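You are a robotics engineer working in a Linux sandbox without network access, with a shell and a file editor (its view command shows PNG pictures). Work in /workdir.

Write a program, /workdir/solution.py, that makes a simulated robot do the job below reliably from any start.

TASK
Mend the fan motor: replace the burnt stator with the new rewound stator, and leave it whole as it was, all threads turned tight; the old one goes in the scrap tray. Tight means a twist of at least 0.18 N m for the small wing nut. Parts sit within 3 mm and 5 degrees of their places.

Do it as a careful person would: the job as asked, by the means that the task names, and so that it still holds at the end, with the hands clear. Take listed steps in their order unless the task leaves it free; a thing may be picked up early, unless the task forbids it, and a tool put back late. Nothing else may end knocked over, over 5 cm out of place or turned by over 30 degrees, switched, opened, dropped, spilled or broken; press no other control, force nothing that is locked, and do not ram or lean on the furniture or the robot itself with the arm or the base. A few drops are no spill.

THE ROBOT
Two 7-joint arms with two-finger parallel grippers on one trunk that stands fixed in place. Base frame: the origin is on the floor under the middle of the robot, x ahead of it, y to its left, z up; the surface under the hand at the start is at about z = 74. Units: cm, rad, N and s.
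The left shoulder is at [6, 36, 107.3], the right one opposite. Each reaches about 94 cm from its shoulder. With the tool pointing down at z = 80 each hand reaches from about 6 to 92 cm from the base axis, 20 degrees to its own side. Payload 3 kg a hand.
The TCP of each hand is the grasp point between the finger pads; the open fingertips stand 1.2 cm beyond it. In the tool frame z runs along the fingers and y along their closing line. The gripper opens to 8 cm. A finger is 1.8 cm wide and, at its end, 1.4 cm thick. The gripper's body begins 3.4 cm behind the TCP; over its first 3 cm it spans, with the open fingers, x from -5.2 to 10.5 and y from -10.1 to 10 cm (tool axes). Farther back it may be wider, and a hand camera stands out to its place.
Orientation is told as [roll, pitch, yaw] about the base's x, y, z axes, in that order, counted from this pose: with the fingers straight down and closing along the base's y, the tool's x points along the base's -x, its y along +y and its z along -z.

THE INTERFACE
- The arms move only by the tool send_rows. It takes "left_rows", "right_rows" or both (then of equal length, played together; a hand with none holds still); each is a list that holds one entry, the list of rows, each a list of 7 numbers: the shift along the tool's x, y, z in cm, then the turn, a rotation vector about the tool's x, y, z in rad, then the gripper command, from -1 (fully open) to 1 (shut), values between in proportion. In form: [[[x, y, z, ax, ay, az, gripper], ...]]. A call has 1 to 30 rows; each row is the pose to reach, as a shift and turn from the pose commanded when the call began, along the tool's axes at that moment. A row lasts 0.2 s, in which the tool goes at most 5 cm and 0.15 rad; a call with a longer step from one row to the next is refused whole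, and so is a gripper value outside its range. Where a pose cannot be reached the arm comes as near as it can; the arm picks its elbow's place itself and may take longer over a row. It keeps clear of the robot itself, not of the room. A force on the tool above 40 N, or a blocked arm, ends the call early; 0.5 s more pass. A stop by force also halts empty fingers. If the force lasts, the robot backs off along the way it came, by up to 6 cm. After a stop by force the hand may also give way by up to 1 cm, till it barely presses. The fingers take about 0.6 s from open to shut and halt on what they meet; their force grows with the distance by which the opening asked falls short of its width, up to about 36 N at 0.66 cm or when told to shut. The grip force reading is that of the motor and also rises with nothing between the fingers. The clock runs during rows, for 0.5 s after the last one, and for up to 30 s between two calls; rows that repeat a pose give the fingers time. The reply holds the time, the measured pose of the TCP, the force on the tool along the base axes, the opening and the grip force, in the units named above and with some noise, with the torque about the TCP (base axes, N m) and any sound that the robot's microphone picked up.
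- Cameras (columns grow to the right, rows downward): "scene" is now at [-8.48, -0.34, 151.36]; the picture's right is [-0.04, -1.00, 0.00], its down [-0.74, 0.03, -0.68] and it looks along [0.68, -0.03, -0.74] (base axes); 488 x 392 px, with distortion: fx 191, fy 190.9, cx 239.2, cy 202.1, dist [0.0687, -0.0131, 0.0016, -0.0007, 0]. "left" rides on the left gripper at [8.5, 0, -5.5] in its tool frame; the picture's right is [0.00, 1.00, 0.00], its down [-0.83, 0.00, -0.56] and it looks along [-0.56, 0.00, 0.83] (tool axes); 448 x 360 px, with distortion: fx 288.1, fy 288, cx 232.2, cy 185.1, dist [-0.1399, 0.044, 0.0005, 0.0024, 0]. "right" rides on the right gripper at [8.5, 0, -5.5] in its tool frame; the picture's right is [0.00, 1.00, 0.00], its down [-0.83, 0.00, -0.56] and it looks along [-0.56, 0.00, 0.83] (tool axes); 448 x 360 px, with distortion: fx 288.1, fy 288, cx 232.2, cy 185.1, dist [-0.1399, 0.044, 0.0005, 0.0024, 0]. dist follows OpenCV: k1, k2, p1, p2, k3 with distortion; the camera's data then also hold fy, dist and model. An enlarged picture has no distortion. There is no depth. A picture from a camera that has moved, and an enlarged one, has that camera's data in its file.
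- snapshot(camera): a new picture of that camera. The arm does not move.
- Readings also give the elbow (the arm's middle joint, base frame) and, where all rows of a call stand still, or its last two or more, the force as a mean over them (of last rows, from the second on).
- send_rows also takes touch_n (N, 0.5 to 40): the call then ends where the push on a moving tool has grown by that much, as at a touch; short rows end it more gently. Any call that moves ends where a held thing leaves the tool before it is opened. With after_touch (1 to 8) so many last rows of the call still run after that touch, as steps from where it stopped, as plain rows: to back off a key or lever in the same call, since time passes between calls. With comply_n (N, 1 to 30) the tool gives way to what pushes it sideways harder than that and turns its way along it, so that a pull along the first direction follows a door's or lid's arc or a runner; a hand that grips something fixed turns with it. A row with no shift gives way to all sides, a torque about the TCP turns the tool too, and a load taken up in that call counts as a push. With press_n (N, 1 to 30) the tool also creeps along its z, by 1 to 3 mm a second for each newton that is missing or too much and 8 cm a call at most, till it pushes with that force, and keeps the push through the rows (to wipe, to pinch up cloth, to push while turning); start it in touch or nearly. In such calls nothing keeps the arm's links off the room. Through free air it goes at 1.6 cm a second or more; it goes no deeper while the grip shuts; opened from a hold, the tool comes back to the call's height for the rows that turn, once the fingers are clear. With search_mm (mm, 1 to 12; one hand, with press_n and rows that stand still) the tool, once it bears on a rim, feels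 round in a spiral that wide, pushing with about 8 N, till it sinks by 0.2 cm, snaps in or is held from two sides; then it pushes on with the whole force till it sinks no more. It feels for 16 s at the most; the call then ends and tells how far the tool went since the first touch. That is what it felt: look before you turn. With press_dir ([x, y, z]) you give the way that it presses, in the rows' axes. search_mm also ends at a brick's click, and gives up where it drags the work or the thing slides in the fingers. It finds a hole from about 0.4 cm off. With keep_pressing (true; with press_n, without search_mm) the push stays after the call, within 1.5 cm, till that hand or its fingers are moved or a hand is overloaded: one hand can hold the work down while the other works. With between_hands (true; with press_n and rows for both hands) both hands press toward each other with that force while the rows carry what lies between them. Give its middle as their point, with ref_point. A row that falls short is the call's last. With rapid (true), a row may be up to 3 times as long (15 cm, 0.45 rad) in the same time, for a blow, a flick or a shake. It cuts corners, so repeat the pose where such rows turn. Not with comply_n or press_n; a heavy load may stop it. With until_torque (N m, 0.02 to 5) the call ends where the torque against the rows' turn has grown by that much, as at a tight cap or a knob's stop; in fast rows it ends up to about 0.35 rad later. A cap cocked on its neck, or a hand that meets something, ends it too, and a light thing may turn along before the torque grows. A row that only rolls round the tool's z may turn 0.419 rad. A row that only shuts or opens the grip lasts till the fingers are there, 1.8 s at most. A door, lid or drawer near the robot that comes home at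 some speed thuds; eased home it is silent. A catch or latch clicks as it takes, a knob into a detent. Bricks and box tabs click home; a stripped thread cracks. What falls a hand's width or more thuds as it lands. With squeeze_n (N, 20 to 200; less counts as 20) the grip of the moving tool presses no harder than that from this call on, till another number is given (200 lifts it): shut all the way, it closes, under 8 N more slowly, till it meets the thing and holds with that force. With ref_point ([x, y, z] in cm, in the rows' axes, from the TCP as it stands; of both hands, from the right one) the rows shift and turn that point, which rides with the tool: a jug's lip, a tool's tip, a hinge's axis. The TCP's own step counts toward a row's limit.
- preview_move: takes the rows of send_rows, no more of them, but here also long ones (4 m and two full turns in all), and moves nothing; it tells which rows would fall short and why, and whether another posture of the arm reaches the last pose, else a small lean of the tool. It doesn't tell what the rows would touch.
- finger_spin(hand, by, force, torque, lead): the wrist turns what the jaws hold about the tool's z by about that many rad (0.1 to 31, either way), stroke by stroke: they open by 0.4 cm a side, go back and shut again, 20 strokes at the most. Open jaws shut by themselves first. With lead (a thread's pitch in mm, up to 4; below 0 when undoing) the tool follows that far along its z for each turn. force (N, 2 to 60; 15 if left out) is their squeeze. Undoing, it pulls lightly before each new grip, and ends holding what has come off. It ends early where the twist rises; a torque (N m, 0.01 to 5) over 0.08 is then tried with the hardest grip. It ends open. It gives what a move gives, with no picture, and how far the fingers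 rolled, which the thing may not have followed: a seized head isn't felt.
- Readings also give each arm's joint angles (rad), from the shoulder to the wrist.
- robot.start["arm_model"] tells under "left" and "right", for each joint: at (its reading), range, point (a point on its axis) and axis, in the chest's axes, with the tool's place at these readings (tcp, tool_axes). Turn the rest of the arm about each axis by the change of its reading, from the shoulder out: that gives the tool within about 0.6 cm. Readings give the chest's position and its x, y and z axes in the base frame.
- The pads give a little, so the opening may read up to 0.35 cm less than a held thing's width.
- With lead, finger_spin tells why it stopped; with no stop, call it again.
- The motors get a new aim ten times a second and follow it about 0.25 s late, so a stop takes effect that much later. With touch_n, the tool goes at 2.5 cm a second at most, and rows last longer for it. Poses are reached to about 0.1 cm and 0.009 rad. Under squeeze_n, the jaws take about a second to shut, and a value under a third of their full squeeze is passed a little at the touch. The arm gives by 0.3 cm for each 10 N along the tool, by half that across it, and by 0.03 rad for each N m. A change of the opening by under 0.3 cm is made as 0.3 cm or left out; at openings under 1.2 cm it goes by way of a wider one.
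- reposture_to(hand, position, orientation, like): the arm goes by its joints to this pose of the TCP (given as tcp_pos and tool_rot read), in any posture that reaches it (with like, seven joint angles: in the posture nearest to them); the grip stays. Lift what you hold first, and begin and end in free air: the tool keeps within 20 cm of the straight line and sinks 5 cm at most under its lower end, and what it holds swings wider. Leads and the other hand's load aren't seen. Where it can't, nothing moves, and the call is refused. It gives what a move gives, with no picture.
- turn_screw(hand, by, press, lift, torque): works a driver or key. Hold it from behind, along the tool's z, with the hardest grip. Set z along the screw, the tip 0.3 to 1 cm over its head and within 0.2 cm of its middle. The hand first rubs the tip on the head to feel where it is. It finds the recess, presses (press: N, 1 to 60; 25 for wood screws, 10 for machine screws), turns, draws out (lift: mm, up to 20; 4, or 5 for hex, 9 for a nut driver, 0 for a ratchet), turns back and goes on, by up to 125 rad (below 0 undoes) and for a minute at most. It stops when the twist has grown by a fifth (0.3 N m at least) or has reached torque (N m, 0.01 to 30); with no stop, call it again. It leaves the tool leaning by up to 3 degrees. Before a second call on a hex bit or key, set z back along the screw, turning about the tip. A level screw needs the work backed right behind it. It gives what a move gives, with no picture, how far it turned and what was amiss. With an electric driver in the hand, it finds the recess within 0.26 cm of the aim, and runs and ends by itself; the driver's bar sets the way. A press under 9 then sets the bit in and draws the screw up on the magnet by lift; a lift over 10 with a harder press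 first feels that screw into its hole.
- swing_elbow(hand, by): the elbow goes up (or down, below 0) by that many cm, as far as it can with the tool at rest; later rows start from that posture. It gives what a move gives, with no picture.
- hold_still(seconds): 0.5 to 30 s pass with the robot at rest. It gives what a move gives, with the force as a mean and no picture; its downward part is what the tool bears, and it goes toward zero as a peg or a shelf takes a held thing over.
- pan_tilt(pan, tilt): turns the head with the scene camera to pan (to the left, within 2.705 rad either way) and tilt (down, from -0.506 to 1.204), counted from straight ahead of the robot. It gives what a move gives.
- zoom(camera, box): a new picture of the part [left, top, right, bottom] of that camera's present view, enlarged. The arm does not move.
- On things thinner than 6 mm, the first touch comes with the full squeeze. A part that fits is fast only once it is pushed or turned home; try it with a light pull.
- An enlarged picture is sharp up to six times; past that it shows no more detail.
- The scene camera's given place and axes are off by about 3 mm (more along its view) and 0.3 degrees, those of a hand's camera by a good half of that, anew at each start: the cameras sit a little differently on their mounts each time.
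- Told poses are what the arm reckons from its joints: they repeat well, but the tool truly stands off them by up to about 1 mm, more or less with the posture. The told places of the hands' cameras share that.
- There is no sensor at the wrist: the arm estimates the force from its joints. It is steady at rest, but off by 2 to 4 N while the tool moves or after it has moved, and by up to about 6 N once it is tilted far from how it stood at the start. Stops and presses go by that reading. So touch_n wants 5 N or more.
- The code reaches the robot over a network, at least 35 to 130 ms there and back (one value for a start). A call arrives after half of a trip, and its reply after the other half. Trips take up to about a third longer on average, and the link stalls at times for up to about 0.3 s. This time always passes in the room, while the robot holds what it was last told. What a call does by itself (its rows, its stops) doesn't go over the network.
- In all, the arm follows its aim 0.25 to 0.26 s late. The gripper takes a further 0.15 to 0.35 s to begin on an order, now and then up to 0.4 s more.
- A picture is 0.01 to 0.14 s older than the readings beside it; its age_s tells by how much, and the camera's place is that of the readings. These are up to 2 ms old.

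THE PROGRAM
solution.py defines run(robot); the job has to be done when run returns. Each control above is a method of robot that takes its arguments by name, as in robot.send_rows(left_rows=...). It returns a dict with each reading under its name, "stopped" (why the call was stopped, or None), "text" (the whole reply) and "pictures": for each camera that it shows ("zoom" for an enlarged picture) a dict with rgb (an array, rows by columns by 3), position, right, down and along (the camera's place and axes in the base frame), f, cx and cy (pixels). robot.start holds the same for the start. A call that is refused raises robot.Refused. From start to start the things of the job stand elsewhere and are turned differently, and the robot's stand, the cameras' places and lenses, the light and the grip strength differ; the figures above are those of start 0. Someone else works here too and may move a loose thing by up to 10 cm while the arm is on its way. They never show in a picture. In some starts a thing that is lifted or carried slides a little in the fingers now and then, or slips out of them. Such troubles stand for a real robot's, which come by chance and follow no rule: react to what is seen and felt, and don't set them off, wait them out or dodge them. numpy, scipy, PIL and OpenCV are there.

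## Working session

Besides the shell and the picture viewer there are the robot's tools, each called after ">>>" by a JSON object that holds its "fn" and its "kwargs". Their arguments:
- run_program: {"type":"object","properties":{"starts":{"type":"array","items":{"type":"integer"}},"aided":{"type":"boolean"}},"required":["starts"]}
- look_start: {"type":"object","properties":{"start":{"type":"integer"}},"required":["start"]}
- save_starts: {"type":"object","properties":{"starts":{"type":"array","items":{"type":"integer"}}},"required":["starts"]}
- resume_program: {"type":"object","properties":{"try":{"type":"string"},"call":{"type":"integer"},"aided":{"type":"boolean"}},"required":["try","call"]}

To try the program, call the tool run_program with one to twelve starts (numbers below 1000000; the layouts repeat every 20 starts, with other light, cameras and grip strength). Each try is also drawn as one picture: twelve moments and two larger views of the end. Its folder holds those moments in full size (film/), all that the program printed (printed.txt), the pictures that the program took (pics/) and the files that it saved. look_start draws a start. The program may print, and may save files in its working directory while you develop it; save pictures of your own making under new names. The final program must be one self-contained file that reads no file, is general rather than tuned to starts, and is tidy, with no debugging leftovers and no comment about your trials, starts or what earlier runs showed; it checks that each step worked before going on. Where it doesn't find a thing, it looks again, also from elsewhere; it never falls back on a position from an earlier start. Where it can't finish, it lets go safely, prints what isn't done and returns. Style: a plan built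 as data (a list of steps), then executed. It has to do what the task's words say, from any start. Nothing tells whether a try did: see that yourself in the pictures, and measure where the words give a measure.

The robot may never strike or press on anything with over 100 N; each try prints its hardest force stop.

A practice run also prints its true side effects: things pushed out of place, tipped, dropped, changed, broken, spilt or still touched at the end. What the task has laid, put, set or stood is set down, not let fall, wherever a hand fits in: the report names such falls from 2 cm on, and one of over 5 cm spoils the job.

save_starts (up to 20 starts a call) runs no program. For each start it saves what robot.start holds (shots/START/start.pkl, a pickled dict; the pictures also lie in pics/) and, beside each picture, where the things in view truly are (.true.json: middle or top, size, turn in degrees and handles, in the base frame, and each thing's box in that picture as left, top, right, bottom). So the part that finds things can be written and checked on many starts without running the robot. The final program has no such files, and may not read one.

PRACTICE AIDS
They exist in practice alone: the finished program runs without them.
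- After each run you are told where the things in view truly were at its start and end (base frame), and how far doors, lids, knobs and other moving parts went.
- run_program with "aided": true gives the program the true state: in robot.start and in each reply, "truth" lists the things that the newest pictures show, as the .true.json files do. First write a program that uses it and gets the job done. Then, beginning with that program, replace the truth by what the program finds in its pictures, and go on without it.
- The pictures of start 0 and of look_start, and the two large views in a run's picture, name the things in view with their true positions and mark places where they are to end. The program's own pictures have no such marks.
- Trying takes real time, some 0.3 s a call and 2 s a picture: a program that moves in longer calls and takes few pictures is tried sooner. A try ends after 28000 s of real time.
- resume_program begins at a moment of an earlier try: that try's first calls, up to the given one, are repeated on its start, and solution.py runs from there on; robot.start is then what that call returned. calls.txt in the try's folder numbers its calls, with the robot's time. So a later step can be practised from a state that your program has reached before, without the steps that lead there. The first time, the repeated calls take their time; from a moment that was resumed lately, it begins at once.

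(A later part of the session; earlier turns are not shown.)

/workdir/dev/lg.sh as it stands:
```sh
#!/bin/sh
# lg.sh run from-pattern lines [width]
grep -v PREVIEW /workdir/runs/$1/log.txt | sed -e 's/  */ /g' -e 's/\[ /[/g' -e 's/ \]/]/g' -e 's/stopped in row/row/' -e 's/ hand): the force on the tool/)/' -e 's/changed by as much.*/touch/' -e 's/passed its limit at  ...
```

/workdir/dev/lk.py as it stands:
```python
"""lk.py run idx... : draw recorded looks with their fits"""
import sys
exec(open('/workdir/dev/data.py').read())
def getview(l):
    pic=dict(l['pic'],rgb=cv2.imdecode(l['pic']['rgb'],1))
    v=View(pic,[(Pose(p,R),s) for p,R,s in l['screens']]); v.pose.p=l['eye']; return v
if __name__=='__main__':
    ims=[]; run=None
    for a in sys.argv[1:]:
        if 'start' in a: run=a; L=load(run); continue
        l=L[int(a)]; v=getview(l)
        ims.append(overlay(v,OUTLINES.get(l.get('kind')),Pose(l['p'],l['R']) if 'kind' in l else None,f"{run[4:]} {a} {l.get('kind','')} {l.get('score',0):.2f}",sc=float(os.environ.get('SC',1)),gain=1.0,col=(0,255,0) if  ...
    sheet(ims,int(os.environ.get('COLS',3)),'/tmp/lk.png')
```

View /tmp/lk.png

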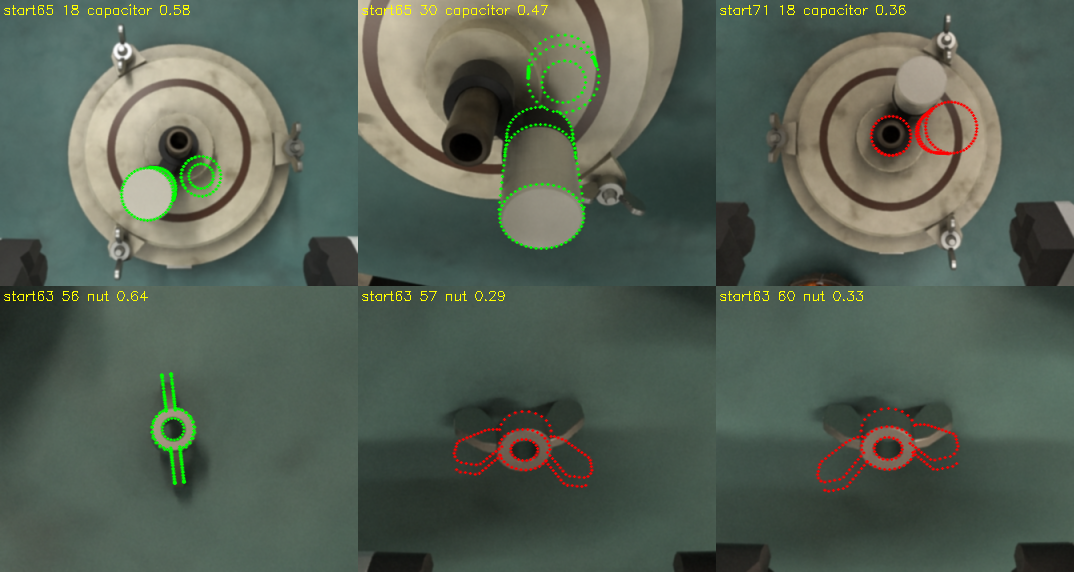

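```bash
cd /workdir && for s in 66 68 69 70; do echo "== $s"; p=$( [ $s = 70 ] && echo 'INJECTED second' || echo INJECTED ); sh dev/lg.sh 036_start$s "$p" 16 200; done; grep -h PREVIEW runs/036_start68/log.txt | cut -c1-170 | sed 's/[0-9.]\+/N/g' | sort | uniq -c | sort -rn | head -4; echo == 71;  sh dev/lg.sh 036_start71 INJECTED 400 | grep -v "BAD" | head -14
```

```text
== 66
INJECTED capacitor tilt 0 row 16 of 19 [43.6 31.25 86.53]
take off capacitor: the capacitor slipped in the fingers
 #31 90.0 l spot capacitor ok 0.49 p=[45.04 45.16 75.16] yaw 160 tilt 88.7 d=[0.24 2.96 1.13] w=8.0 ERR [0.02 -0.22 0.08] yaw -78.4 tt 92
 #32 90.0 l spot capacitor NONE 0.23 p=[58.37 36.38 75.74] yaw -77 tilt 91.6 d=[2.77 3.38 1.71] w=8.0 ERR [10.37 -8.66 0.2] yaw 45.2 tt 92 BAD
 #33 90.0 l spot capacitor NONE 0.15 p=[53.87 26.39 74.79] yaw 92 tilt 75.1 d=[-2.93 -1.01 0.76] w=8.0 ERR [10.19 -14.41 0.18] yaw -145.8 tt 92 BAD
 #34 90.0 l spot capacitor NONE 0.17 p=[59.56 36.36 75.39] yaw -163 tilt 89.2 d=[-2.04 4.16 1.36] w=8.0 ERR [11.58 -8.7 0.11] yaw -40.6 tt 92 BAD
 #35 90.0 l spot capacitor NONE 0.15 p=[58.15 24.54 74.71] yaw -0 tilt 74.5 d=[-4.25 -1.66 0.68] w=8.0 ERR [13.64 -20.48 0.11] yaw 121.6 tt 92 BAD
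 #36 90.0 l capacitor NONE 0.00 p=[53.52 0.11 86.48] yaw -120 tilt 0.0 d=[0. 0. 0.] w=8.0 ERR [6.46 -43.88 13.78] yaw 2.2 tt 92 BAD
 upright capacitor left p=[46.46 40.51 75.53] yaw 146 z=[-0.21 0.15 -0.97]
 #37 142.8 l capacitor ok 0.61 p=[44.97 45.26 75.34] yaw 134 tilt 91.2 d=[-0.07 0.11 0.18] w=4.58 ERR [0.01 -0.1 0.15] yaw -104.3 tt 92
 149.6 l touch_n=6 p=[46.49 40.61 75.45] yaw=146.9 F=[-0.5 2.2 0.7] w=4.58 row 9 (left) touch
 #38 153.7 l capacitor ok 0.81 p=[44.94 45.34 78.43] yaw 85 tilt 91.3 d=[-0.04 -0.02 0.1] w=2.58 ERR [0. -0.11 0.1] yaw -153.2 tt 92
 upright capacitor left p=[46.4 45.4 77.95] yaw 90 z=[-0. -0.91 -0.42]
 172.2 l [] p=[46.69 45.02 79.33] yaw=82.8 F=[-1.6 -0.6 0.4] w=2.58 row 18 (left hand): the arm was blocked (hand on something outside); the comman
take off capacitor: the left arm stopped: row 18 (left hand): the arm was blocked (hand on something outside); the commanded pose i
 choose capacitor left yaw 147 -> [-7.12 45.29 74.03] yaw 86 0.0s
== 68
INJECTED capacitor tilt 0 row 12 of 14 [37.75 29.8 83.37]
take off capacitor: the capacitor slipped in the fingers
 #28 85.1 l spot capacitor ok 0.83 p=[28.08 34.1 74.39] yaw -42 tilt 1.9 d=[-1.52 1.9 0.39] w=7.98 ERR [0.05 -0.06 0.42] yaw -1.4 tt 0
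 choose capacitor NO WAY
take off capacitor: no hand has room to set the capacitor right
 choose capacitor NO WAY
take off capacitor: no hand has room to set the capacitor right
 choose capacitor NO WAY
take off capacitor: no hand has room to set the capacitor right
 choose capacitor NO WAY
take off capacitor: no hand has room to set the capacitor right
 choose capacitor NO WAY
take off capacitor: no hand has room to set the capacitor right
 choose capacitor NO WAY
take off capacitor: no hand has room to set the capacitor right
Not done: take off capacitor
== 69
INJECTED capacitor tilt 35 row 0 of 13 [52.59 -2.9 93.96]
take off capacitor: the capacitor slipped in the fingers
 #31 86.4 l spot capacitor ok 0.59 p=[63.83 -2.42 75.26] yaw 159 tilt 93.2 d=[-2.96 2.59 1.19] w=7.99 ERR [-0.09 -0.25 -0.06] yaw -126.8 tt 92
 #32 86.4 l capacitor NONE 0.37 p=[58.78 5.58 87.4] yaw 122 tilt 4.4 d=[0.32 -4.28 0.89] w=7.99 ERR [-9.22 10.15 14.62] yaw -164.3 tt 92 BAD
 #33 86.4 l spot capacitor NONE 0.21 p=[60.58 6.62 82.84] yaw 131 tilt 3.1 d=[-2.47 -5.88 0.07] w=7.99 ERR [-7.56 10.93 10.13] yaw -155.1 tt 92 BAD
 #34 86.4 l spot capacitor NONE 0.10 p=[54.58 11.27 82.45] yaw 109 tilt 12.7 d=[-3.88 -3.88 -0.32] w=7.99 ERR [-12.28 15.83 9.9] yaw -177.3 tt 92 BAD
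 #35 86.4 l spot capacitor NONE 0.23 p=[54.52 10.2 82.9] yaw -15 tilt 2.1 d=[0.65 -2.3 0.14] w=7.99 ERR [-10.79 12.81 10.24] yaw 59.5 tt 92 BAD
 #36 86.4 l spot capacitor NONE 0.18 p=[59.71 11.46 82.87] yaw -134 tilt 14.0 d=[5.84 4.26 0.11] w=7.99 ERR [-8.08 12.8 9.99] yaw -59.9 tt 92 BAD
 #37 86.4 l spot capacitor NONE 0.22 p=[62.59 -1.08 82.94] yaw 118 tilt 13.9 d=[4.13 -5.63 0.17] w=7.99 ERR [-5.69 3.58 9.96] yaw -168.2 tt 92 BAD
 #38 86.4 l spot capacitor NONE 0.17 p=[59.76 11.45 82.88] yaw -132 tilt 13.8 d=[-3.29 4.25 0.11] w=7.99 ERR [-7.91 12.81 10.04] yaw -58.1 tt 92 BAD
 #39 86.4 l spot capacitor NONE 0.14 p=[64.62 -13.39 77.98] yaw -162 tilt 72.0 d=[1. 3.19 0.98] w=7.99 ERR [-3.92 -12.86 3.34] yaw -87.7 tt 92 BAD
take off capacitor: no hand has room to set the capacitor right
take off capacitor: no hand has room to set the capacitor right
take off capacitor: no hand has room to set the capacitor right
take off capacitor: no hand has room to set the capacitor right
take off capacitor: no hand has room to set the capacitor right
== 70
INJECTED second nut tilt 0 row 1 of 15 [65.91 42.56 77.46]
unscrew second nut: the second nut slipped in the fingers
 #63 361.0 l spot nut NONE 0.22 p=[75.49 34.44 75.66] yaw 164 tilt 171.4 d=[2.29 -0.16 1.7] w=8.01 ERR [15.14 13.91 -0.13] yaw -11.8 tt 0 BAD
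 #64 361.0 l spot nut NONE 0.11 p=[69.8 25.75 74.92] yaw -79 tilt 119.6 d=[-0.6 0.34 0.95] w=8.01 ERR [10.25 5.56 -0.43] yaw -74.9 tt 0 BAD
 #65 361.0 l spot nut NONE 0.10 p=[80.05 32.17 73.99] yaw 140 tilt 3.4 d=[-1.15 -0.43 0.03] w=8.01 ERR [19.7 11.79 -0.01] yaw -35.7 tt 0 BAD
 #66 361.0 l spot nut NONE 0.04 p=[80.43 31.79 73.96] yaw 142 tilt 0.4 d=[-2.76 1.19 -0.01] w=8.01 ERR [20.14 11.4 -0.04] yaw -34.4 tt 0 BAD
 #67 361.0 l spot nut NONE 0.26 p=[90.17 38.14 74.05] yaw 171 tilt 2.3 d=[2.17 1.54 0.08] w=8.01 ERR [29.87 17.78 0.05] yaw -5.3 tt 0 BAD
 #68 361.0 l spot nut ok 0.68 p=[60.17 20.4 73.97] yaw 176 tilt 0.8 d=[0.58 0.59 -0.] w=8.01 ERR [-0.13 -0. -0.03] yaw -0.0 tt 0
 choose second nut NO WAY
unscrew second nut: no hand has room to set the second nut right
 choose second nut NO WAY
unscrew second nut: no hand has room to set the second nut right
 choose second nut NO WAY
unscrew second nut: no hand has room to set the second nut right
 choose second nut NO WAY
unscrew second nut: no hand has room to set the second nut right
    117       PREVIEW left hand would fall short: row N, N (row N: joint N, N at its end (N is at the shoulder); short by N cm and N rad; another posture of the arm r
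     62       PREVIEW left hand would fall short: row N, N, N (row N: joint N, N at its end (N is at the shoulder); short by N cm and N rad; another posture of the ar
     33       PREVIEW left hand would fall short: row N, N, N (row N: joint N, N at its end (N is at the shoulder); short by N cm and N rad; another posture of the arm
     32       PREVIEW left hand would fall short: row N, N (row N: joint N at its end (N is at the shoulder); short by N cm and N rad; another posture of the arm reac
== 71
INJECTED capacitor tilt 0 row 6 of 12 [54.72 19.91 86.61]
take off capacitor: the capacitor slipped in the fingers
take off capacitor: the capacitor is not to be seen
 choose capacitor left yaw -90 -> [-8.73 18.08 74.02] yaw -90 0.1s
take off capacitor: the capacitor is not to be seen
 choose capacitor left yaw -90 -> [-8.73 18.08 74.02] yaw -90 0.1s
take off capacitor: the capacitor is not to be seen
 choose capacitor left yaw -90 -> [-8.73 18.08 74.02] yaw -90 0.1s
take off capacitor: the capacitor is not to be seen
 choose capacitor left yaw -90 -> [-8.73 18.08 74.02] yaw -90 0.1s
take off capacitor: the capacitor is not to be seen
 choose capacitor left yaw -90 -> [-8.73 18.08 74.02] yaw -90 0.1s
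take off capacitor: the capacitor is not to be seen
Not done: take off capacitor
```

```bash
cd /workdir && sh dev/lg.sh 036_start71 INJECTED 120 | grep -E "ERR \[-?[0-2]\.[0-9]* -?[0-2]\.[0-9]* " | head -8; echo == 67;  sh dev/lg.sh 036_start67 'INJECTED first' 200 | grep -v "NONE.*BAD" | head -36; echo == 62; sh dev/lg.sh 036_start62 'INJECTED second' 200 | grep -v "NONE.*BAD" | head -50
```

```text
== 67
INJECTED first nut tilt 25 row 0 of 22 [58.29 34.75 91.85]
unscrew first nut: the first nut slipped in the fingers
 #110 676.0 l spot nut ok 0.64 p=[62.39 43.06 74.66] yaw -118 tilt 88.6 d=[-0. -0.74 0.62] w=8.01 ERR [-0.06 0.09 0.01] yaw 83.7 tt 90
 upright first nut left p=[63.03 44.61 75.52] yaw -112 z=[-0.19 -0.46 -0.87]
 #111 695.1 l nut ok 0.73 p=[62.45 42.96 74.66] yaw -111 tilt 89.7 d=[0.06 -0.11 -0.01] w=4.61 ERR [-0.03 -0. -0.02] yaw -89.2 tt 90
 702.7 l touch_n=6 p=[63.08 44.56 75.49] yaw=-110.2 F=[-1.3 -0.7 1.1] w=4.61 row 8 (left) touch
unscrew first nut: the fingers missed the first nut
 upright first nut left p=[63.04 44.54 75.51] yaw -110 z=[-0.17 -0.47 -0.87]
 #114 720.0 l spot nut ok 0.61 p=[68.41 40.93 74.85] yaw -20 tilt 100.3 d=[0.01 -0.47 0.81] w=8.01 ERR [0. 0.05 0.01] yaw -54.3 tt 90
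 upright first nut left p=[67.44 42.34 75.57] yaw -57 z=[0.27 -0.42 -0.87]
 #115 728.2 l nut ok 0.75 p=[68.56 40.75 74.64] yaw -43 tilt 93.2 d=[0.15 -0.18 -0.21] w=4.61 ERR [0.13 -0.13 -0.08] yaw -77.1 tt 90
 736.1 l touch_n=6 p=[67.58 42.05 75.48] yaw=-54.5 F=[-0.6 0.5 0.9] w=4.61 row 9 (left) touch
unscrew first nut: the fingers missed the first nut
 upright first nut left p=[67.55 42.14 75.49] yaw -55 z=[0.29 -0.41 -0.87]
 #118 750.8 l spot nut ok 0.62 p=[71.33 44. 75.] yaw 50 tilt 119.8 d=[1.33 0.6 0.96] w=8.01 ERR [-0.05 0.22 -0.02] yaw 1.2 tt 118
 upright first nut left p=[70.07 45.13 75.54] yaw -41 z=[0.38 -0.33 -0.87]
 #119 758.4 l nut ok 0.70 p=[71.38 43.89 75.05] yaw 49 tilt 118.7 d=[0.04 -0.11 0.04] w=4.61 ERR [-0.01 0.11 0.04] yaw -0.1 tt 118
 764.5 l touch_n=6 p=[70.1 45.05 75.52] yaw=-41.0 F=[-2.5 1. 0.8] w=4.61 row 9 (left) touch
 767.0 l touch_n=12 p=[70.09 45.05 76.02] yaw=-41.0 F=[-2.1 0.2 -0.9] w=0.0 row 3 (left hand): the held thing left the tool; the commanded pose is now the 
unscrew first nut: the first nut slipped in the fingers
 #121 774.1 l spot nut ok 0.68 p=[72.05 43.36 74.96] yaw 97 tilt 117.6 d=[0.85 -0.84 0.92] w=8.01 ERR [-0.05 0.05 -0.03] yaw 4.2 tt 118
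 upright first nut left p=[70.35 43.32 75.52] yaw 2 z=[0.5 0.02 -0.87]
 #122 780.8 l nut ok 0.73 p=[72.04 43.37 75.02] yaw 96 tilt 118.1 d=[-0.01 0.01 0.06] w=4.61 ERR [-0.05 0.02 0.02] yaw 2.9 tt 118
 788.5 l touch_n=6 p=[70.33 43.23 75.5] yaw=4.7 F=[-2. -0.1 0.4] w=4.61 row 9 (left) touch
 791.2 l touch_n=12 p=[70.36 43.21 76.02] yaw=4.7 F=[-2.1 0.7 1.3] w=0.0 row 2 (left hand): the held thing left the tool; the commanded pose is now the 
unscrew first nut: the first nut slipped in the fingers
 #124 797.4 l spot nut ok 0.68 p=[73.51 42.38 74.75] yaw -63 tilt 93.6 d=[-0.49 -0.62 0.71] w=7.97 ERR [-0.06 0.07 0.02] yaw -74.3 tt 90
 upright first nut left p=[73.09 44.61 75.57] yaw 100 z=[0.14 -0.75 -0.64]
 #125 803.3 l nut ok 0.69 p=[73.57 42.34 74.56] yaw -72 tilt 91.8 d=[0.06 -0.05 -0.19] w=4.57 ERR [0.02 0.02 -0.14] yaw -83.2 tt 90
 810.7 l touch_n=6 p=[73.25 44.55 75.48] yaw=99.8 F=[-3. 0.9 1.] w=4.57 row 7 (left) touch
unscrew first nut: the fingers missed the first nut
 upright first nut left p=[73.19 44.53 75.38] yaw 100 z=[0.13 -0.76 -0.64]
 #128 819.0 l spot nut ok 0.73 p=[74.87 40.83 74.76] yaw -44 tilt 94.4 d=[0.87 -0.57 0.71] w=8.01 ERR [-0.08 0.02 0.01] yaw -57.4 tt 90
 upright first nut left p=[74.49 43.06 75.56] yaw 99 z=[0.12 -0.76 -0.64]
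 #129 824.7 l nut ok 0.65 p=[74.94 40.79 73.75] yaw -64 tilt 91.4 d=[0.08 -0.05 -1.] w=4.61 ERR [-0.03 -0.03 -0.95] yaw -76.8 tt 90 BAD
 830.8 l touch_n=6 p=[74.57 42.86 75.5] yaw=101.2 F=[-1.5 1.1 0.5] w=4.61 row 4 (left) touch
== 62
INJECTED second nut tilt 25 row 0 of 19 [47.08 40.55 93.47]
unscrew second nut: the second nut slipped in the fingers
 #72 435.1 l spot nut ok 0.66 p=[36.48 46.81 74.97] yaw 98 tilt 118.9 d=[1.28 -0.99 0.94] w=7.97 ERR [-0.11 0.02 -0.04] yaw 1.6 tt 118
 upright second nut left p=[34.77 46.62 75.54] yaw 6 z=[0.5 0.06 -0.87]
 #73 449.2 l nut ok 0.71 p=[36.6 46.79 74.93] yaw 96 tilt 118.4 d=[0.12 -0.02 -0.03] w=4.58 ERR [0.01 0. -0.07] yaw 0.3 tt 118
 456.5 l touch_n=6 p=[34.86 46.62 75.53] yaw=6.3 F=[0.4 1.9 0.8] w=4.58 row 8 (left) LIMIT 40 N
unscrew second nut: the left arm stopped: row 8 (left) LIMIT 40 N
 upright second nut left p=[34.88 46.6 75.53] yaw 6 z=[0.5 0.06 -0.87]
 #74 460.0 l nut ok 0.72 p=[36.59 46.76 74.97] yaw 96 tilt 118.3 d=[-0.01 -0.03 0.03] w=4.58 ERR [-0. -0.03 -0.04] yaw 0.5 tt 118
 465.1 l touch_n=6 p=[34.91 46.55 75.51] yaw=6.8 F=[0.8 -0.1 3.4] w=4.58 row 8 (left) touch
 #75 469.0 l nut ok 0.72 p=[36.71 46.71 77.99] yaw 96 tilt 118.1 d=[0.07 0.01 -0.] w=3.29 ERR [0.12 0. -0.03] yaw -0.8 tt 118
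 upright second nut left p=[46.4 48.2 76.18] yaw 90 z=[-0. -0.82 -0.57]
 472.4 l [] p=[42.37 47.7 77.82] yaw=60.7 F=[0. 0.4 1.8] w=0.0 row 12 (left hand): the held thing left the tool; the commanded pose is now the
unscrew second nut: the second nut slipped in the fingers
 #77 477.7 l spot nut ok 0.73 p=[41.22 47.33 74.64] yaw 33 tilt 88.1 d=[1.22 -0.07 0.6] w=7.97 ERR [-0.15 0.12 -0.01] yaw 79.9 tt 90
 upright second nut left p=[40.13 46.33 75.44] yaw 43 z=[0.25 0.23 -0.94]
 #78 485.0 l nut ok 0.62 p=[41.29 47.22 74.66] yaw 45 tilt 90.0 d=[0.07 -0.11 0.02] w=4.56 ERR [-0.05 -0.02 -0.02] yaw -88.2 tt 90
 491.7 l touch_n=6 p=[40.19 46.2 75.46] yaw=44.5 F=[0.5 0.6 3.4] w=4.56 row 8 (left) touch
 upright second nut left p=[46.4 48.2 75.91] yaw 90 z=[-0. -0.77 -0.64]
 502.3 l touch_n=6 p=[46.38 48.24 76.18] yaw=90.2 F=[0.6 -0.4 1.5] w=0.21 row 8 (left) touch
 #82 507.9 l spot nut ok 0.62 p=[46.29 48.81 74.03] yaw 91 tilt 1.4 d=[-0.11 0.21 -0.] w=8.0 ERR [-0.01 0.01 0.03] yaw -0.3 tt 0
 choose second nut left yaw 1 -> [-7.07 46.01 74.03] yaw 1 0.0s
 #83 518.1 l nut ok 0.55 p=[46.36 48.83 74.] yaw 92 tilt 1.3 d=[0.07 0.02 -0.03] w=4.6 ERR [0.06 0.03 -0.] yaw 0.6 tt 0
 #84 520.0 l nut ok 0.61 p=[46.4 48.83 73.98] yaw 91 tilt 0.3 d=[0.04 0. -0.02] w=4.6 ERR [0.1 0.03 -0.02] yaw 0.1 tt 0
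 #85 528.0 l nut ok 0.60 p=[46.41 48.85 76.76] yaw 89 tilt 0.2 d=[0.04 0.01 -0.18] w=3.3 ERR [0.11 -0.05 -0.04] yaw -1.5 tt 0
 choose second nut left yaw 1 -> [-7.07 46.01 74.03] yaw 1 0.0s
 #86 529.4 l nut ok 0.55 p=[46.49 51.05 75.52] yaw 91 tilt 0.1 d=[0.02 -0. -0.02] w=3.3 ERR [0.09 0.05 -0.06] yaw -0.3 tt 0
 532.6 l touch_n=6 p=[46.34 50.97 76.14] yaw=0.0 F=[0.2 0.9 2.9] w=3.3 row 8 (left) touch
 #87 534.7 l nut ok 0.56 p=[46.27 50.98 73.97] yaw 90 tilt 0.6 d=[-0.08 0.01 0.04] w=4.6 ERR [0.07 -0.02 -0.03] yaw 0.1 tt 0
done: 11 unscrew second nut t=534.7 calls=368
 choose cover left yaw 90 -> [6.93 43.21 74.03] yaw 90 0.1s
 #88 541.8 l cover ok 0.86 p=[53.48 4.99 79.2] yaw 1 tilt 0.1 d=[0.01 -0.01 -0.03] w=6.5 ERR [0.01 0. -0.] yaw 0.0 tt 0
 554.5 l [] p=[53.49 4.99 90.99] yaw=90.4 F=[0.4 0.8 1.2] w=3.58 row 5 (left hand): the held thing left the tool; the commanded pose is now the 
take off cover: the cover slipped in the fingers
take off cover: the cover slipped in the fingers
 #90 559.7 l cover ok 0.88 p=[53.42 4.92 79.2] yaw 1 tilt 0.0 d=[-0.06 -0.07 -3.03] w=7.95 ERR [-0.05 -0.07 -0.] yaw -0.1 tt 0
 choose cover left yaw 90 -> [6.93 43.21 74.03] yaw 90 0.1s
 #91 563.4 l cover ok 0.87 p=[53.49 4.91 79.19] yaw 1 tilt 0.2 d=[0.07 -0.01 -0.01] w=6.45 ERR [0.02 -0.08 -0.02] yaw -0.1 tt 0
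 #92 576.3 l cover ok 0.87 p=[53.51 4.98 86.07] yaw 1 tilt 0.2 d=[0.05 0. 0.06] w=4.58 ERR [-0.05 -0.09 0.04] yaw 0.3 tt 0
 choose cover left yaw 90 -> [6.93 43.21 74.03] yaw 90 0.0s
 #93 583.8 l cover ok 0.89 p=[60.52 48.24 75.5] yaw 1 tilt 0.3 d=[-0. -0. 0.] w=4.58 ERR [0.04 -0.04 -0.02] yaw 0.3 tt 1
 586.9 l touch_n=6 p=[60.4 48.07 78.94] yaw=90.0 F=[0.4 -0.9 0.] w=4.58 row 7 (left) touch
 #94 589.5 l cover ok 0.92 p=[60.34 48.14 74.02] yaw 1 tilt 0.2 d=[-0.06 0.01 -0.01] w=6.48 ERR [-0.03 -0.04 0.02] yaw 0.3 tt 0
done: 12 take off cover t=589.5 calls=411
 choose thrust ring right yaw -90 -> [-9.87 -40.79 74.03] yaw -90 0.4s
 #95 599.2 r ring ok 0.74 p=[53.51 5.03 82.33] yaw 1 tilt 0.2 d=[0.03 0.04 -0.01] w=4.92 ERR [0.01 0.03 0.05] yaw 0.0 tt 0
 #96 609.8 r ring ok 0.79 p=[53.46 5.07 89.45] yaw 1 tilt 1.0 d=[0.01 -0.04 -0.05] w=2.89 ERR [0.06 0.07 -0.02] yaw 0.0 tt 0
 choose thrust ring right yaw -90 -> [-9.87 -40.79 74.03] yaw -90 0.1s
 #97 616.1 r ring ok 0.83 p=[43.53 -35.84 75.64] yaw 1 tilt 1.3 d=[0. 0.01 0.01] w=2.89 ERR [0.03 -0.04 -0.03] yaw 0.0 tt 0
 619.2 r touch_n=6 p=[43.6 -35.76 75.53] yaw=-89.8 F=[0.2 0.4 2.1] w=2.89 row 7 (right) touch
```

View /workdir/runs/036_start66/film.png

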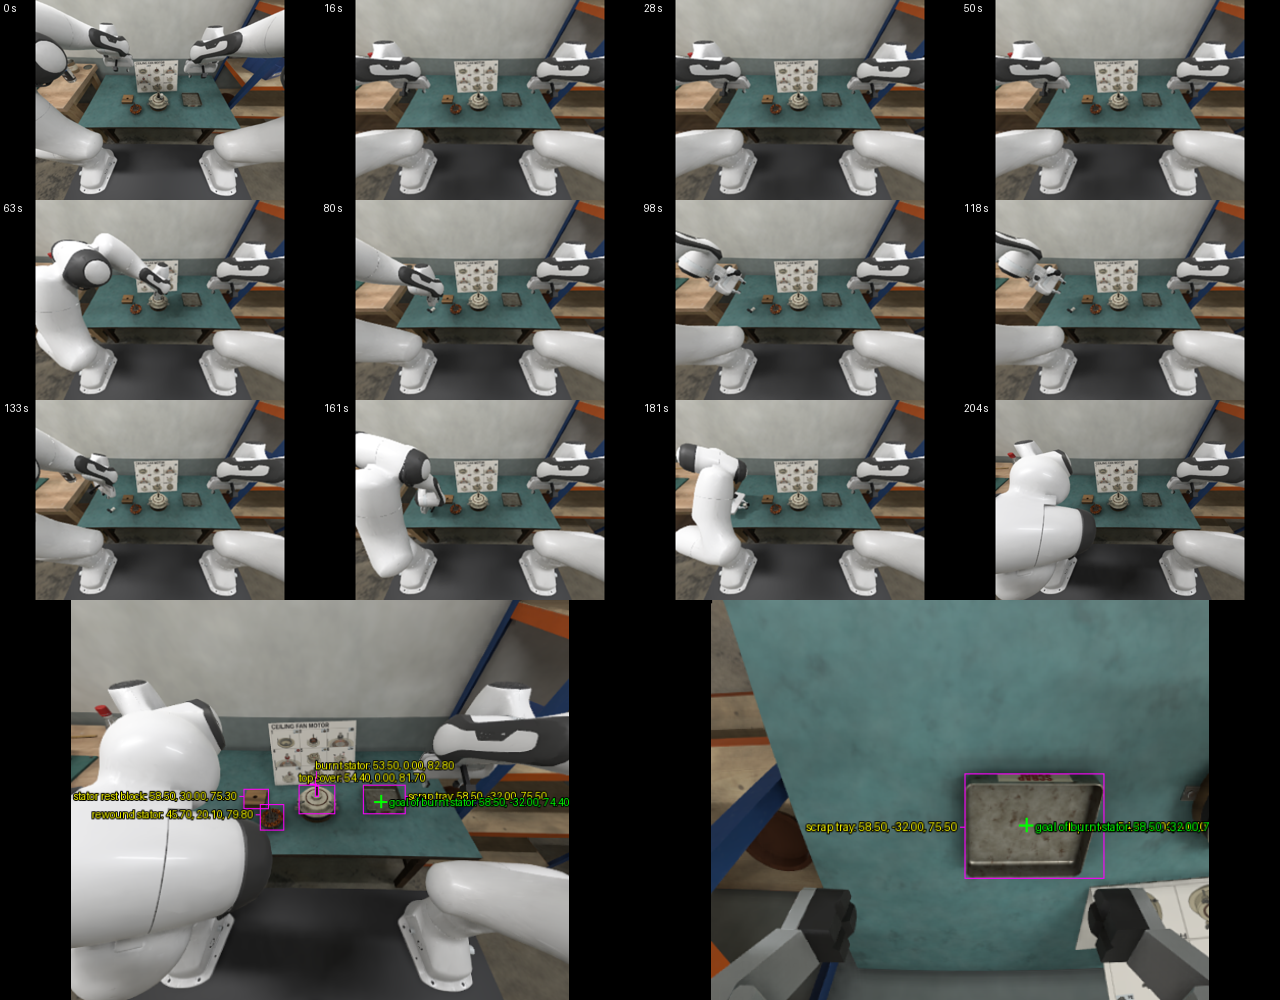

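```bash
cd /workdir && tail -22 runs/036_start66/log.txt | cut -c1-190; tail -32 runs/036_start66/calls.txt | cut -c1-200 | head -14; ls runs/036_start66
```

```text
take off capacitor: the left arm stopped: stopped in row 18 (left hand): the arm was blocked (hand on something outside); the commanded pose i
   choose capacitor left yaw 147 -> [-7.12 45.29 74.03] yaw 86 0.0s
      176.7 l [] p=[45.43 44.44 82.16] yaw=83.8 F=[-1.4 -0.1  0.6] w=2.58 stopped in row 3 (left hand): the arm was blocked (hand on something outside); the command
take off capacitor: the left arm stopped: stopped in row 3 (left hand): the arm was blocked (hand on something outside); the commanded pose is
   choose capacitor left yaw 147 -> [-7.12 45.29 74.03] yaw 86 0.0s
      181.3 l [] p=[44.45 44.26 83.36] yaw=84.5 F=[-2.3  0.4  0.2] w=2.58 stopped in row 4 (left hand): the arm was blocked (hand on something outside); the command
take off capacitor: the left arm stopped: stopped in row 4 (left hand): the arm was blocked (hand on something outside); the commanded pose is
   choose capacitor left yaw 147 -> [-7.12 45.29 74.03] yaw 86 0.0s
      185.9 l [] p=[44.01 44.26 83.95] yaw=84.7 F=[-2.1 -0.1 -0.2] w=2.58 stopped in row 4 (left hand): the arm was blocked (hand on something outside); the command
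take off capacitor: the left arm stopped: stopped in row 4 (left hand): the arm was blocked (hand on something outside); the commanded pose is
   choose capacitor left yaw 147 -> [-7.12 45.29 74.03] yaw 86 0.0s
      190.6 l [] p=[43.76 44.1  84.19] yaw=84.8 F=[-1.1  1.1  0.3] w=2.58 stopped in row 4 (left hand): the arm was blocked (hand on something outside); the command
take off capacitor: the left arm stopped: stopped in row 4 (left hand): the arm was blocked (hand on something outside); the commanded pose is
   choose capacitor left yaw 147 -> [-7.12 45.29 74.03] yaw 86 0.0s
      195.3 l [] p=[43.42 44.01 84.37] yaw=85.1 F=[-1.1  0.5 -0.3] w=2.58 stopped in row 4 (left hand): the arm was blocked (hand on something outside); the command
take off capacitor: the left arm stopped: stopped in row 4 (left hand): the arm was blocked (hand on something outside); the commanded pose is
   choose capacitor left yaw 147 -> [-7.12 45.29 74.03] yaw 86 0.0s
      199.2 l [] p=[43.4  44.79 83.61] yaw=85.3 F=[-2.  -1.   1.9] w=2.58 stopped in row 4 (left hand): the force on the tool passed its limit at 40 N (the readings
free hands: the left arm stopped: stopped in row 4 (left hand): the force on the tool passed its limit at 40 N (the readings are from 
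      200.3 l [('touch_n', 10)] p=[43.49 44.8  83.51] yaw=85.4 F=[-1.9 -1.   2.2] w=2.58 stopped in row 2 (left hand): the arm was blocked (hand on something outside); the command
lower loads: the left arm stopped: stopped in row 2 (left hand): the arm was blocked (hand on something outside); the commanded pose is
Not done: take off capacitor
81 153.7 s send_rows
82 153.8 s zoom
83 154.6 s preview_move
84 161.4 s send_rows
85 168.0 s send_rows
86 172.2 s send_rows
87 173.4 s send_rows
88 174.5 s send_rows
89 174.7 s preview_move
90 176.7 s send_rows
91 177.9 s send_rows
92 179.0 s send_rows
93 179.2 s preview_move
94 181.3 s send_rows
calls.txt
film
film.png
log.txt
looks.pkl
pics
printed.txt
solution.py
states.pkl
```

```bash
cd /workdir && for f in $(ls -d runs/0[23]*/ ); do [ -f $f/log.txt ] || continue; awk -v r=$(basename $f) '/INJECTED/{inj=NR} /left the tool/ && NR>inj+1 {print r, "| prev:", substr(prev,1,95); print "      ", substr($0,1,120); n=2; next} n>0 && /(spot|measure) .* ok/ {print "      ", substr($0,1,110); n=0} {if ($0 ~ /#/) prev=$0}' $f/log.txt; done | sed -e 's/  */ /g' -e 's/\[ /[/g' | cut -c1-150 | head -70
```

```text
026_start18 | prev: 
 219.8 r [] p=[38.52 -12.49 84.73] yaw=10.1 F=[1. 0.7 -0.8] Tz=0.05 w=0.0 stopped in row 13 (right hand): the 
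026_start8 | prev: 
 1639.0 l [] p=[31.96 22.25 83.4 ] yaw=-61.1 F=[-0.6 1.8 -2.1] Tz=-0.16 w=0.0 stopped in row 2 (left hand): the he
028_start24 | prev: 
 745.0 l [] p=[51.32 7.14 87.21] yaw=-35.5 F=[-0.8 -1.4 -0.7] Tz=-0.06 w=0.0 stopped in row 3 (left hand): the hel
028_start25 | prev: 
 405.6 l [] p=[58.6 -4.57 85.95] yaw=89.9 F=[-3.1 0. 0.4] Tz=0.37 w=0.0 stopped in row 10 (left hand): the held
028_start27 | prev: 
 358.2 l [] p=[63.54 5.06 84.8 ] yaw=90.2 F=[-2.4 0.2 0.6] Tz=0.2 w=1.48 stopped in row 12 (left hand): the held
030_start20 | prev: #39 169.6 r measure nut ok 0.49 p=[44.41 -11.9 82.56] yaw 25 tilt 0.6 d=[-0.06 0.04 0.0
 178.1 r [] p=[44.46 -12. 88.05] yaw=-64.7 F=[0.8 -1.5 -0.1] w=0.0 stopped in row 3 (right hand): the held thi
 #41 182.5 r spot nut ok 0.51 p=[44.13 -12.01 73.94] yaw 23 tilt 2.2 d=[-1.07 2.19 -0.01] 1.5s w=8.0 ERR 
030_start23 | prev: #49 183.7 r measure nut ok 0.68 p=[54.48 -11.98 82.52] yaw 24 tilt 0.2 d=[0. -0.01 0.0
 192.6 r [] p=[54.52 -12.17 88.19] yaw=113.8 F=[-1.6 0.6 -0.3] w=2.29 stopped in row 3 (right hand): the held th
 #51 207.0 r spot nut ok 0.42 p=[55.18 -13.02 74.62] yaw -135 tilt 89.6 d=[2.78 -0.42 0.65] 1.5s w=8.0 E
030_start25 | prev: #83 324.6 l measure nut ok 0.62 p=[54.47 1.83 82.53] yaw 27 tilt 0.5 d=[-0.01 -0.04 -0.01] 
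 332.5 l [] p=[54.55 2. 88.18] yaw=-63.1 F=[0.2 0.4 -0.1] w=0.0 stopped in row 3 (left hand): the held thing l
 #87 343.6 l spot nut ok 0.42 p=[72.28 -31.04 75.71] yaw 118 tilt 178.8 d=[1.07 -0.45 1.72] 1.4s w=7.99 
030_start25 | prev: #108 421.4 l measure nut ok 0.64 p=[55.14 1.96 82.97] yaw -10 tilt 0.1 d=[0.03 0.04 0.18] 0
 430.2 l [] p=[55.2 1.97 87.34] yaw=-100.2 F=[0.3 0.1 0.4] w=0.0 stopped in row 2 (left hand): the held thing lef
 #112 442.7 l spot nut ok 0.44 p=[72.2 -30.98 75.75] yaw 117 tilt 177.2 d=[1. -0.38 1.75] 1.4s w=7.96
030_start25 | prev: #201 927.1 l measure nut ok 0.45 p=[54.77 2.41 82.73] yaw 168 tilt 0.1 d=[-0.22 -0.05 -0.06
 959.0 l [] p=[54.68 2.73 85.21] yaw=22.3 F=[-2.6 0.5 0.8] w=0.0 stopped in row 1 (left hand): the held thing le
030_start25 | prev: #201 927.1 l measure nut ok 0.45 p=[54.77 2.41 82.73] yaw 168 tilt 0.1 d=[-0.22 -0.05 -0.06
 screw on second nut: the left arm stopped: stopped in row 1 (left hand): the held thing left the tool; the commanded pos
 #202 963.4 l measure cover ok 0.71 p=[58.64 -4.73 79.2 ] yaw -2 tilt 0.1 d=[-0.04 -0.09 0.01] 0.1s w=4.59 
035_start45 | prev: #30 73.1 l measure capacitor ok 0.65 p=[58.45 -5.15 89.42] yaw -121 tilt 3.7 d=[-0.03 -0.04 
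 76.4 l [] p=[53.55 -2.7 93.25] yaw=-100.1 F=[-0.7 -0.6 -0.1] w=0.0 stopped in row 4 (left hand): the held thing l
 #83 384.5 l spot capacitor ok 0.52 p=[37.7 8.03 78.89] yaw 62 tilt 175.5 d=[0.5 -0.97 4.96] 5.7s w=8.0
035_start50 | prev: #48 254.2 l measure nut ok 0.58 p=[71.56 10.08 84.6 ] yaw 58 tilt 1.0 d=[0.1 -0.1 -0.06] 
 259.0 l [] p=[50.51 17.54 86.04] yaw=-31.2 F=[0.3 -1.4 -0.9] w=0.0 stopped in row 13 (left hand): the held thing 
 #50 269.3 l spot nut ok 0.61 p=[51.15 17.34 73.97] yaw 58 tilt 1.9 d=[-0.05 0.34 0. ] 2.5s w=7.95 ERR [-
035_start51 | prev: #133 726.7 l measure nut ok 0.62 p=[48.43 25. 74.01] yaw 178 tilt 0.6 d=[0.02 -0. 0.01
 735.9 l [] p=[48.43 25.02 79.06] yaw=-91.6 F=[-1.4 -0.4 1.4] w=2.18 stopped in row 2 (left hand): the held thing 
 #135 749.5 l spot nut ok 0.67 p=[48.51 25. 74.01] yaw 178 tilt 1.5 d=[0.11 -0. -0. ] 2.5s w=7.95 ERR 
036_start60 | prev: #26 65.3 l measure capacitor ok 0.52 p=[40.91 18.62 74.7 ] yaw -92 tilt 23.7 d=[0.1 1.19 
 71.7 l [] p=[41. 12.3 77.36] yaw=-87.4 F=[2.5 -2.6 0.5] w=0.0 stopped in row 5 (left hand): the held thing le
 #28 84.0 l spot capacitor ok 0.82 p=[41.26 22.04 74.46] yaw -102 tilt 2.3 d=[0.47 3.04 0.48] 6.1s w=8.0 ERR
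036_start62 | prev: #75 469.0 l measure nut ok 0.72 p=[36.71 46.71 77.99] yaw 96 tilt 118.1 d=[0.07 0.01 -0. 
 472.4 l [] p=[42.37 47.7 77.82] yaw=60.7 F=[0. 0.4 1.8] w=0.0 stopped in row 12 (left hand): the held thing left
 #77 477.7 l spot nut ok 0.73 p=[41.22 47.33 74.64] yaw 33 tilt 88.1 d=[1.22 -0.07 0.6 ] 2.2s w=7.97 ERR [
036_start62 | prev: #88 541.8 l measure cover ok 0.86 p=[53.48 4.99 79.2 ] yaw 1 tilt 0.1 d=[0.01 -0.01 -0.03]
 554.5 l [] p=[53.49 4.99 90.99] yaw=90.4 F=[0.4 0.8 1.2] w=3.58 stopped in row 5 (left hand): the held thing left
 #90 559.7 l measure cover ok 0.88 p=[53.42 4.92 79.2 ] yaw 1 tilt 0.0 d=[-0.06 -0.07 -3.03] 1.1s w=7.95 ER
036_start67 | prev: #119 758.4 l measure nut ok 0.70 p=[71.38 43.89 75.05] yaw 49 tilt 118.7 d=[0.04 -0.11 0.0
 767.0 l [('touch_n', 12)] p=[70.09 45.05 76.02] yaw=-41.0 F=[-2.1 0.2 -0.9] w=0.0 stopped in row 3 (left hand): t
 #121 774.1 l spot nut ok 0.68 p=[72.05 43.36 74.96] yaw 97 tilt 117.6 d=[0.85 -0.84 0.92] 2.3s w=8.01 ERR
036_start67 | prev: #122 780.8 l measure nut ok 0.73 p=[72.04 43.37 75.02] yaw 96 tilt 118.1 d=[-0.01 0.01 0.0
 791.2 l [('touch_n', 12)] p=[70.36 43.21 76.02] yaw=4.7 F=[-2.1 0.7 1.3] w=0.0 stopped in row 2 (left hand): the
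 #124 797.4 l spot nut ok 0.68 p=[73.51 42.38 74.75] yaw -63 tilt 93.6 d=[-0.49 -0.62 0.71] 2.3s w=7.97 ERR
```

```bash
cd /workdir && grep -n "capacitor" runs/036_start71/log.txt | awk '/INJECTED/{q=1} q' | sed -e 's/  */ /g' -e 's/\[ /[/g' | awk '{for(i=1;i<=NF;i++) if($i ~ /^p=/){x=substr($i,4); y=$(i+1); if ((x-64)^2+(y-18)^2<25) print}}' | cut -c1-170 | head -8; SC=0.6 COLS=4 python dev/lk.py 036_start71 $(grep "spot capacitor" runs/036_start71/log.txt | head -12 | sed 's/ *#\([0-9]*\).*/\1/')
```

```text
67: #62 137.2 s spot capacitor NONE 0.18 p=[62.65 14.69 84.38] yaw -77 tilt 89.9 d=[3.71 7.12 1.66] 6.8s ERR [-2.57 -6.35 7.72] yaw 144.8 truetilt 0 BAD
164: #171 728.4 l spot capacitor NONE 0.23 p=[63.35 13.1 84.7 ] yaw 22 tilt 81.9 d=[-0.18 2.87 1.97] 6.5s w=8.0 ERR [2.01 -3.77 8.14] yaw -116.2 truetilt 0 BAD
184: #191 807.4 s spot capacitor NONE 0.20 p=[61.96 14.71 84.29] yaw 23 tilt 90.9 d=[3.02 7.14 1.57] 5.4s ERR [-3.47 -6.25 7.68] yaw -115.0 truetilt 0 BAD
204: #215 951.8 l spot capacitor NONE 0.22 p=[63.25 13.17 84.71] yaw 24 tilt 82.0 d=[-0.27 2.94 1.98] 6.1s w=8.0 ERR [1.91 -3.69 8.13] yaw -114.1 truetilt 0 BAD
224: #235 1029.8 s spot capacitor NONE 0.20 p=[61.99 14.72 84.43] yaw -51 tilt 91.1 d=[3.05 7.14 1.71] 5.5s ERR [-3.43 -6.25 7.74] yaw 171.1 truetilt 0 BAD
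244: #259 1171.9 l spot capacitor NONE 0.21 p=[63.16 13.15 84.81] yaw 27 tilt 81.2 d=[-0.37 2.93 2.09] 6.5s w=8.0 ERR [1.86 -3.8 8.13] yaw -110.7 truetilt 0 BAD
284: #303 1418.5 l spot capacitor NONE 0.22 p=[63.3 13.13 84.74] yaw 24 tilt 81.7 d=[-0.22 2.91 2.02] 7.2s w=8.0 ERR [1.96 -3.71 8.16] yaw -113.7 truetilt 0 BAD
```

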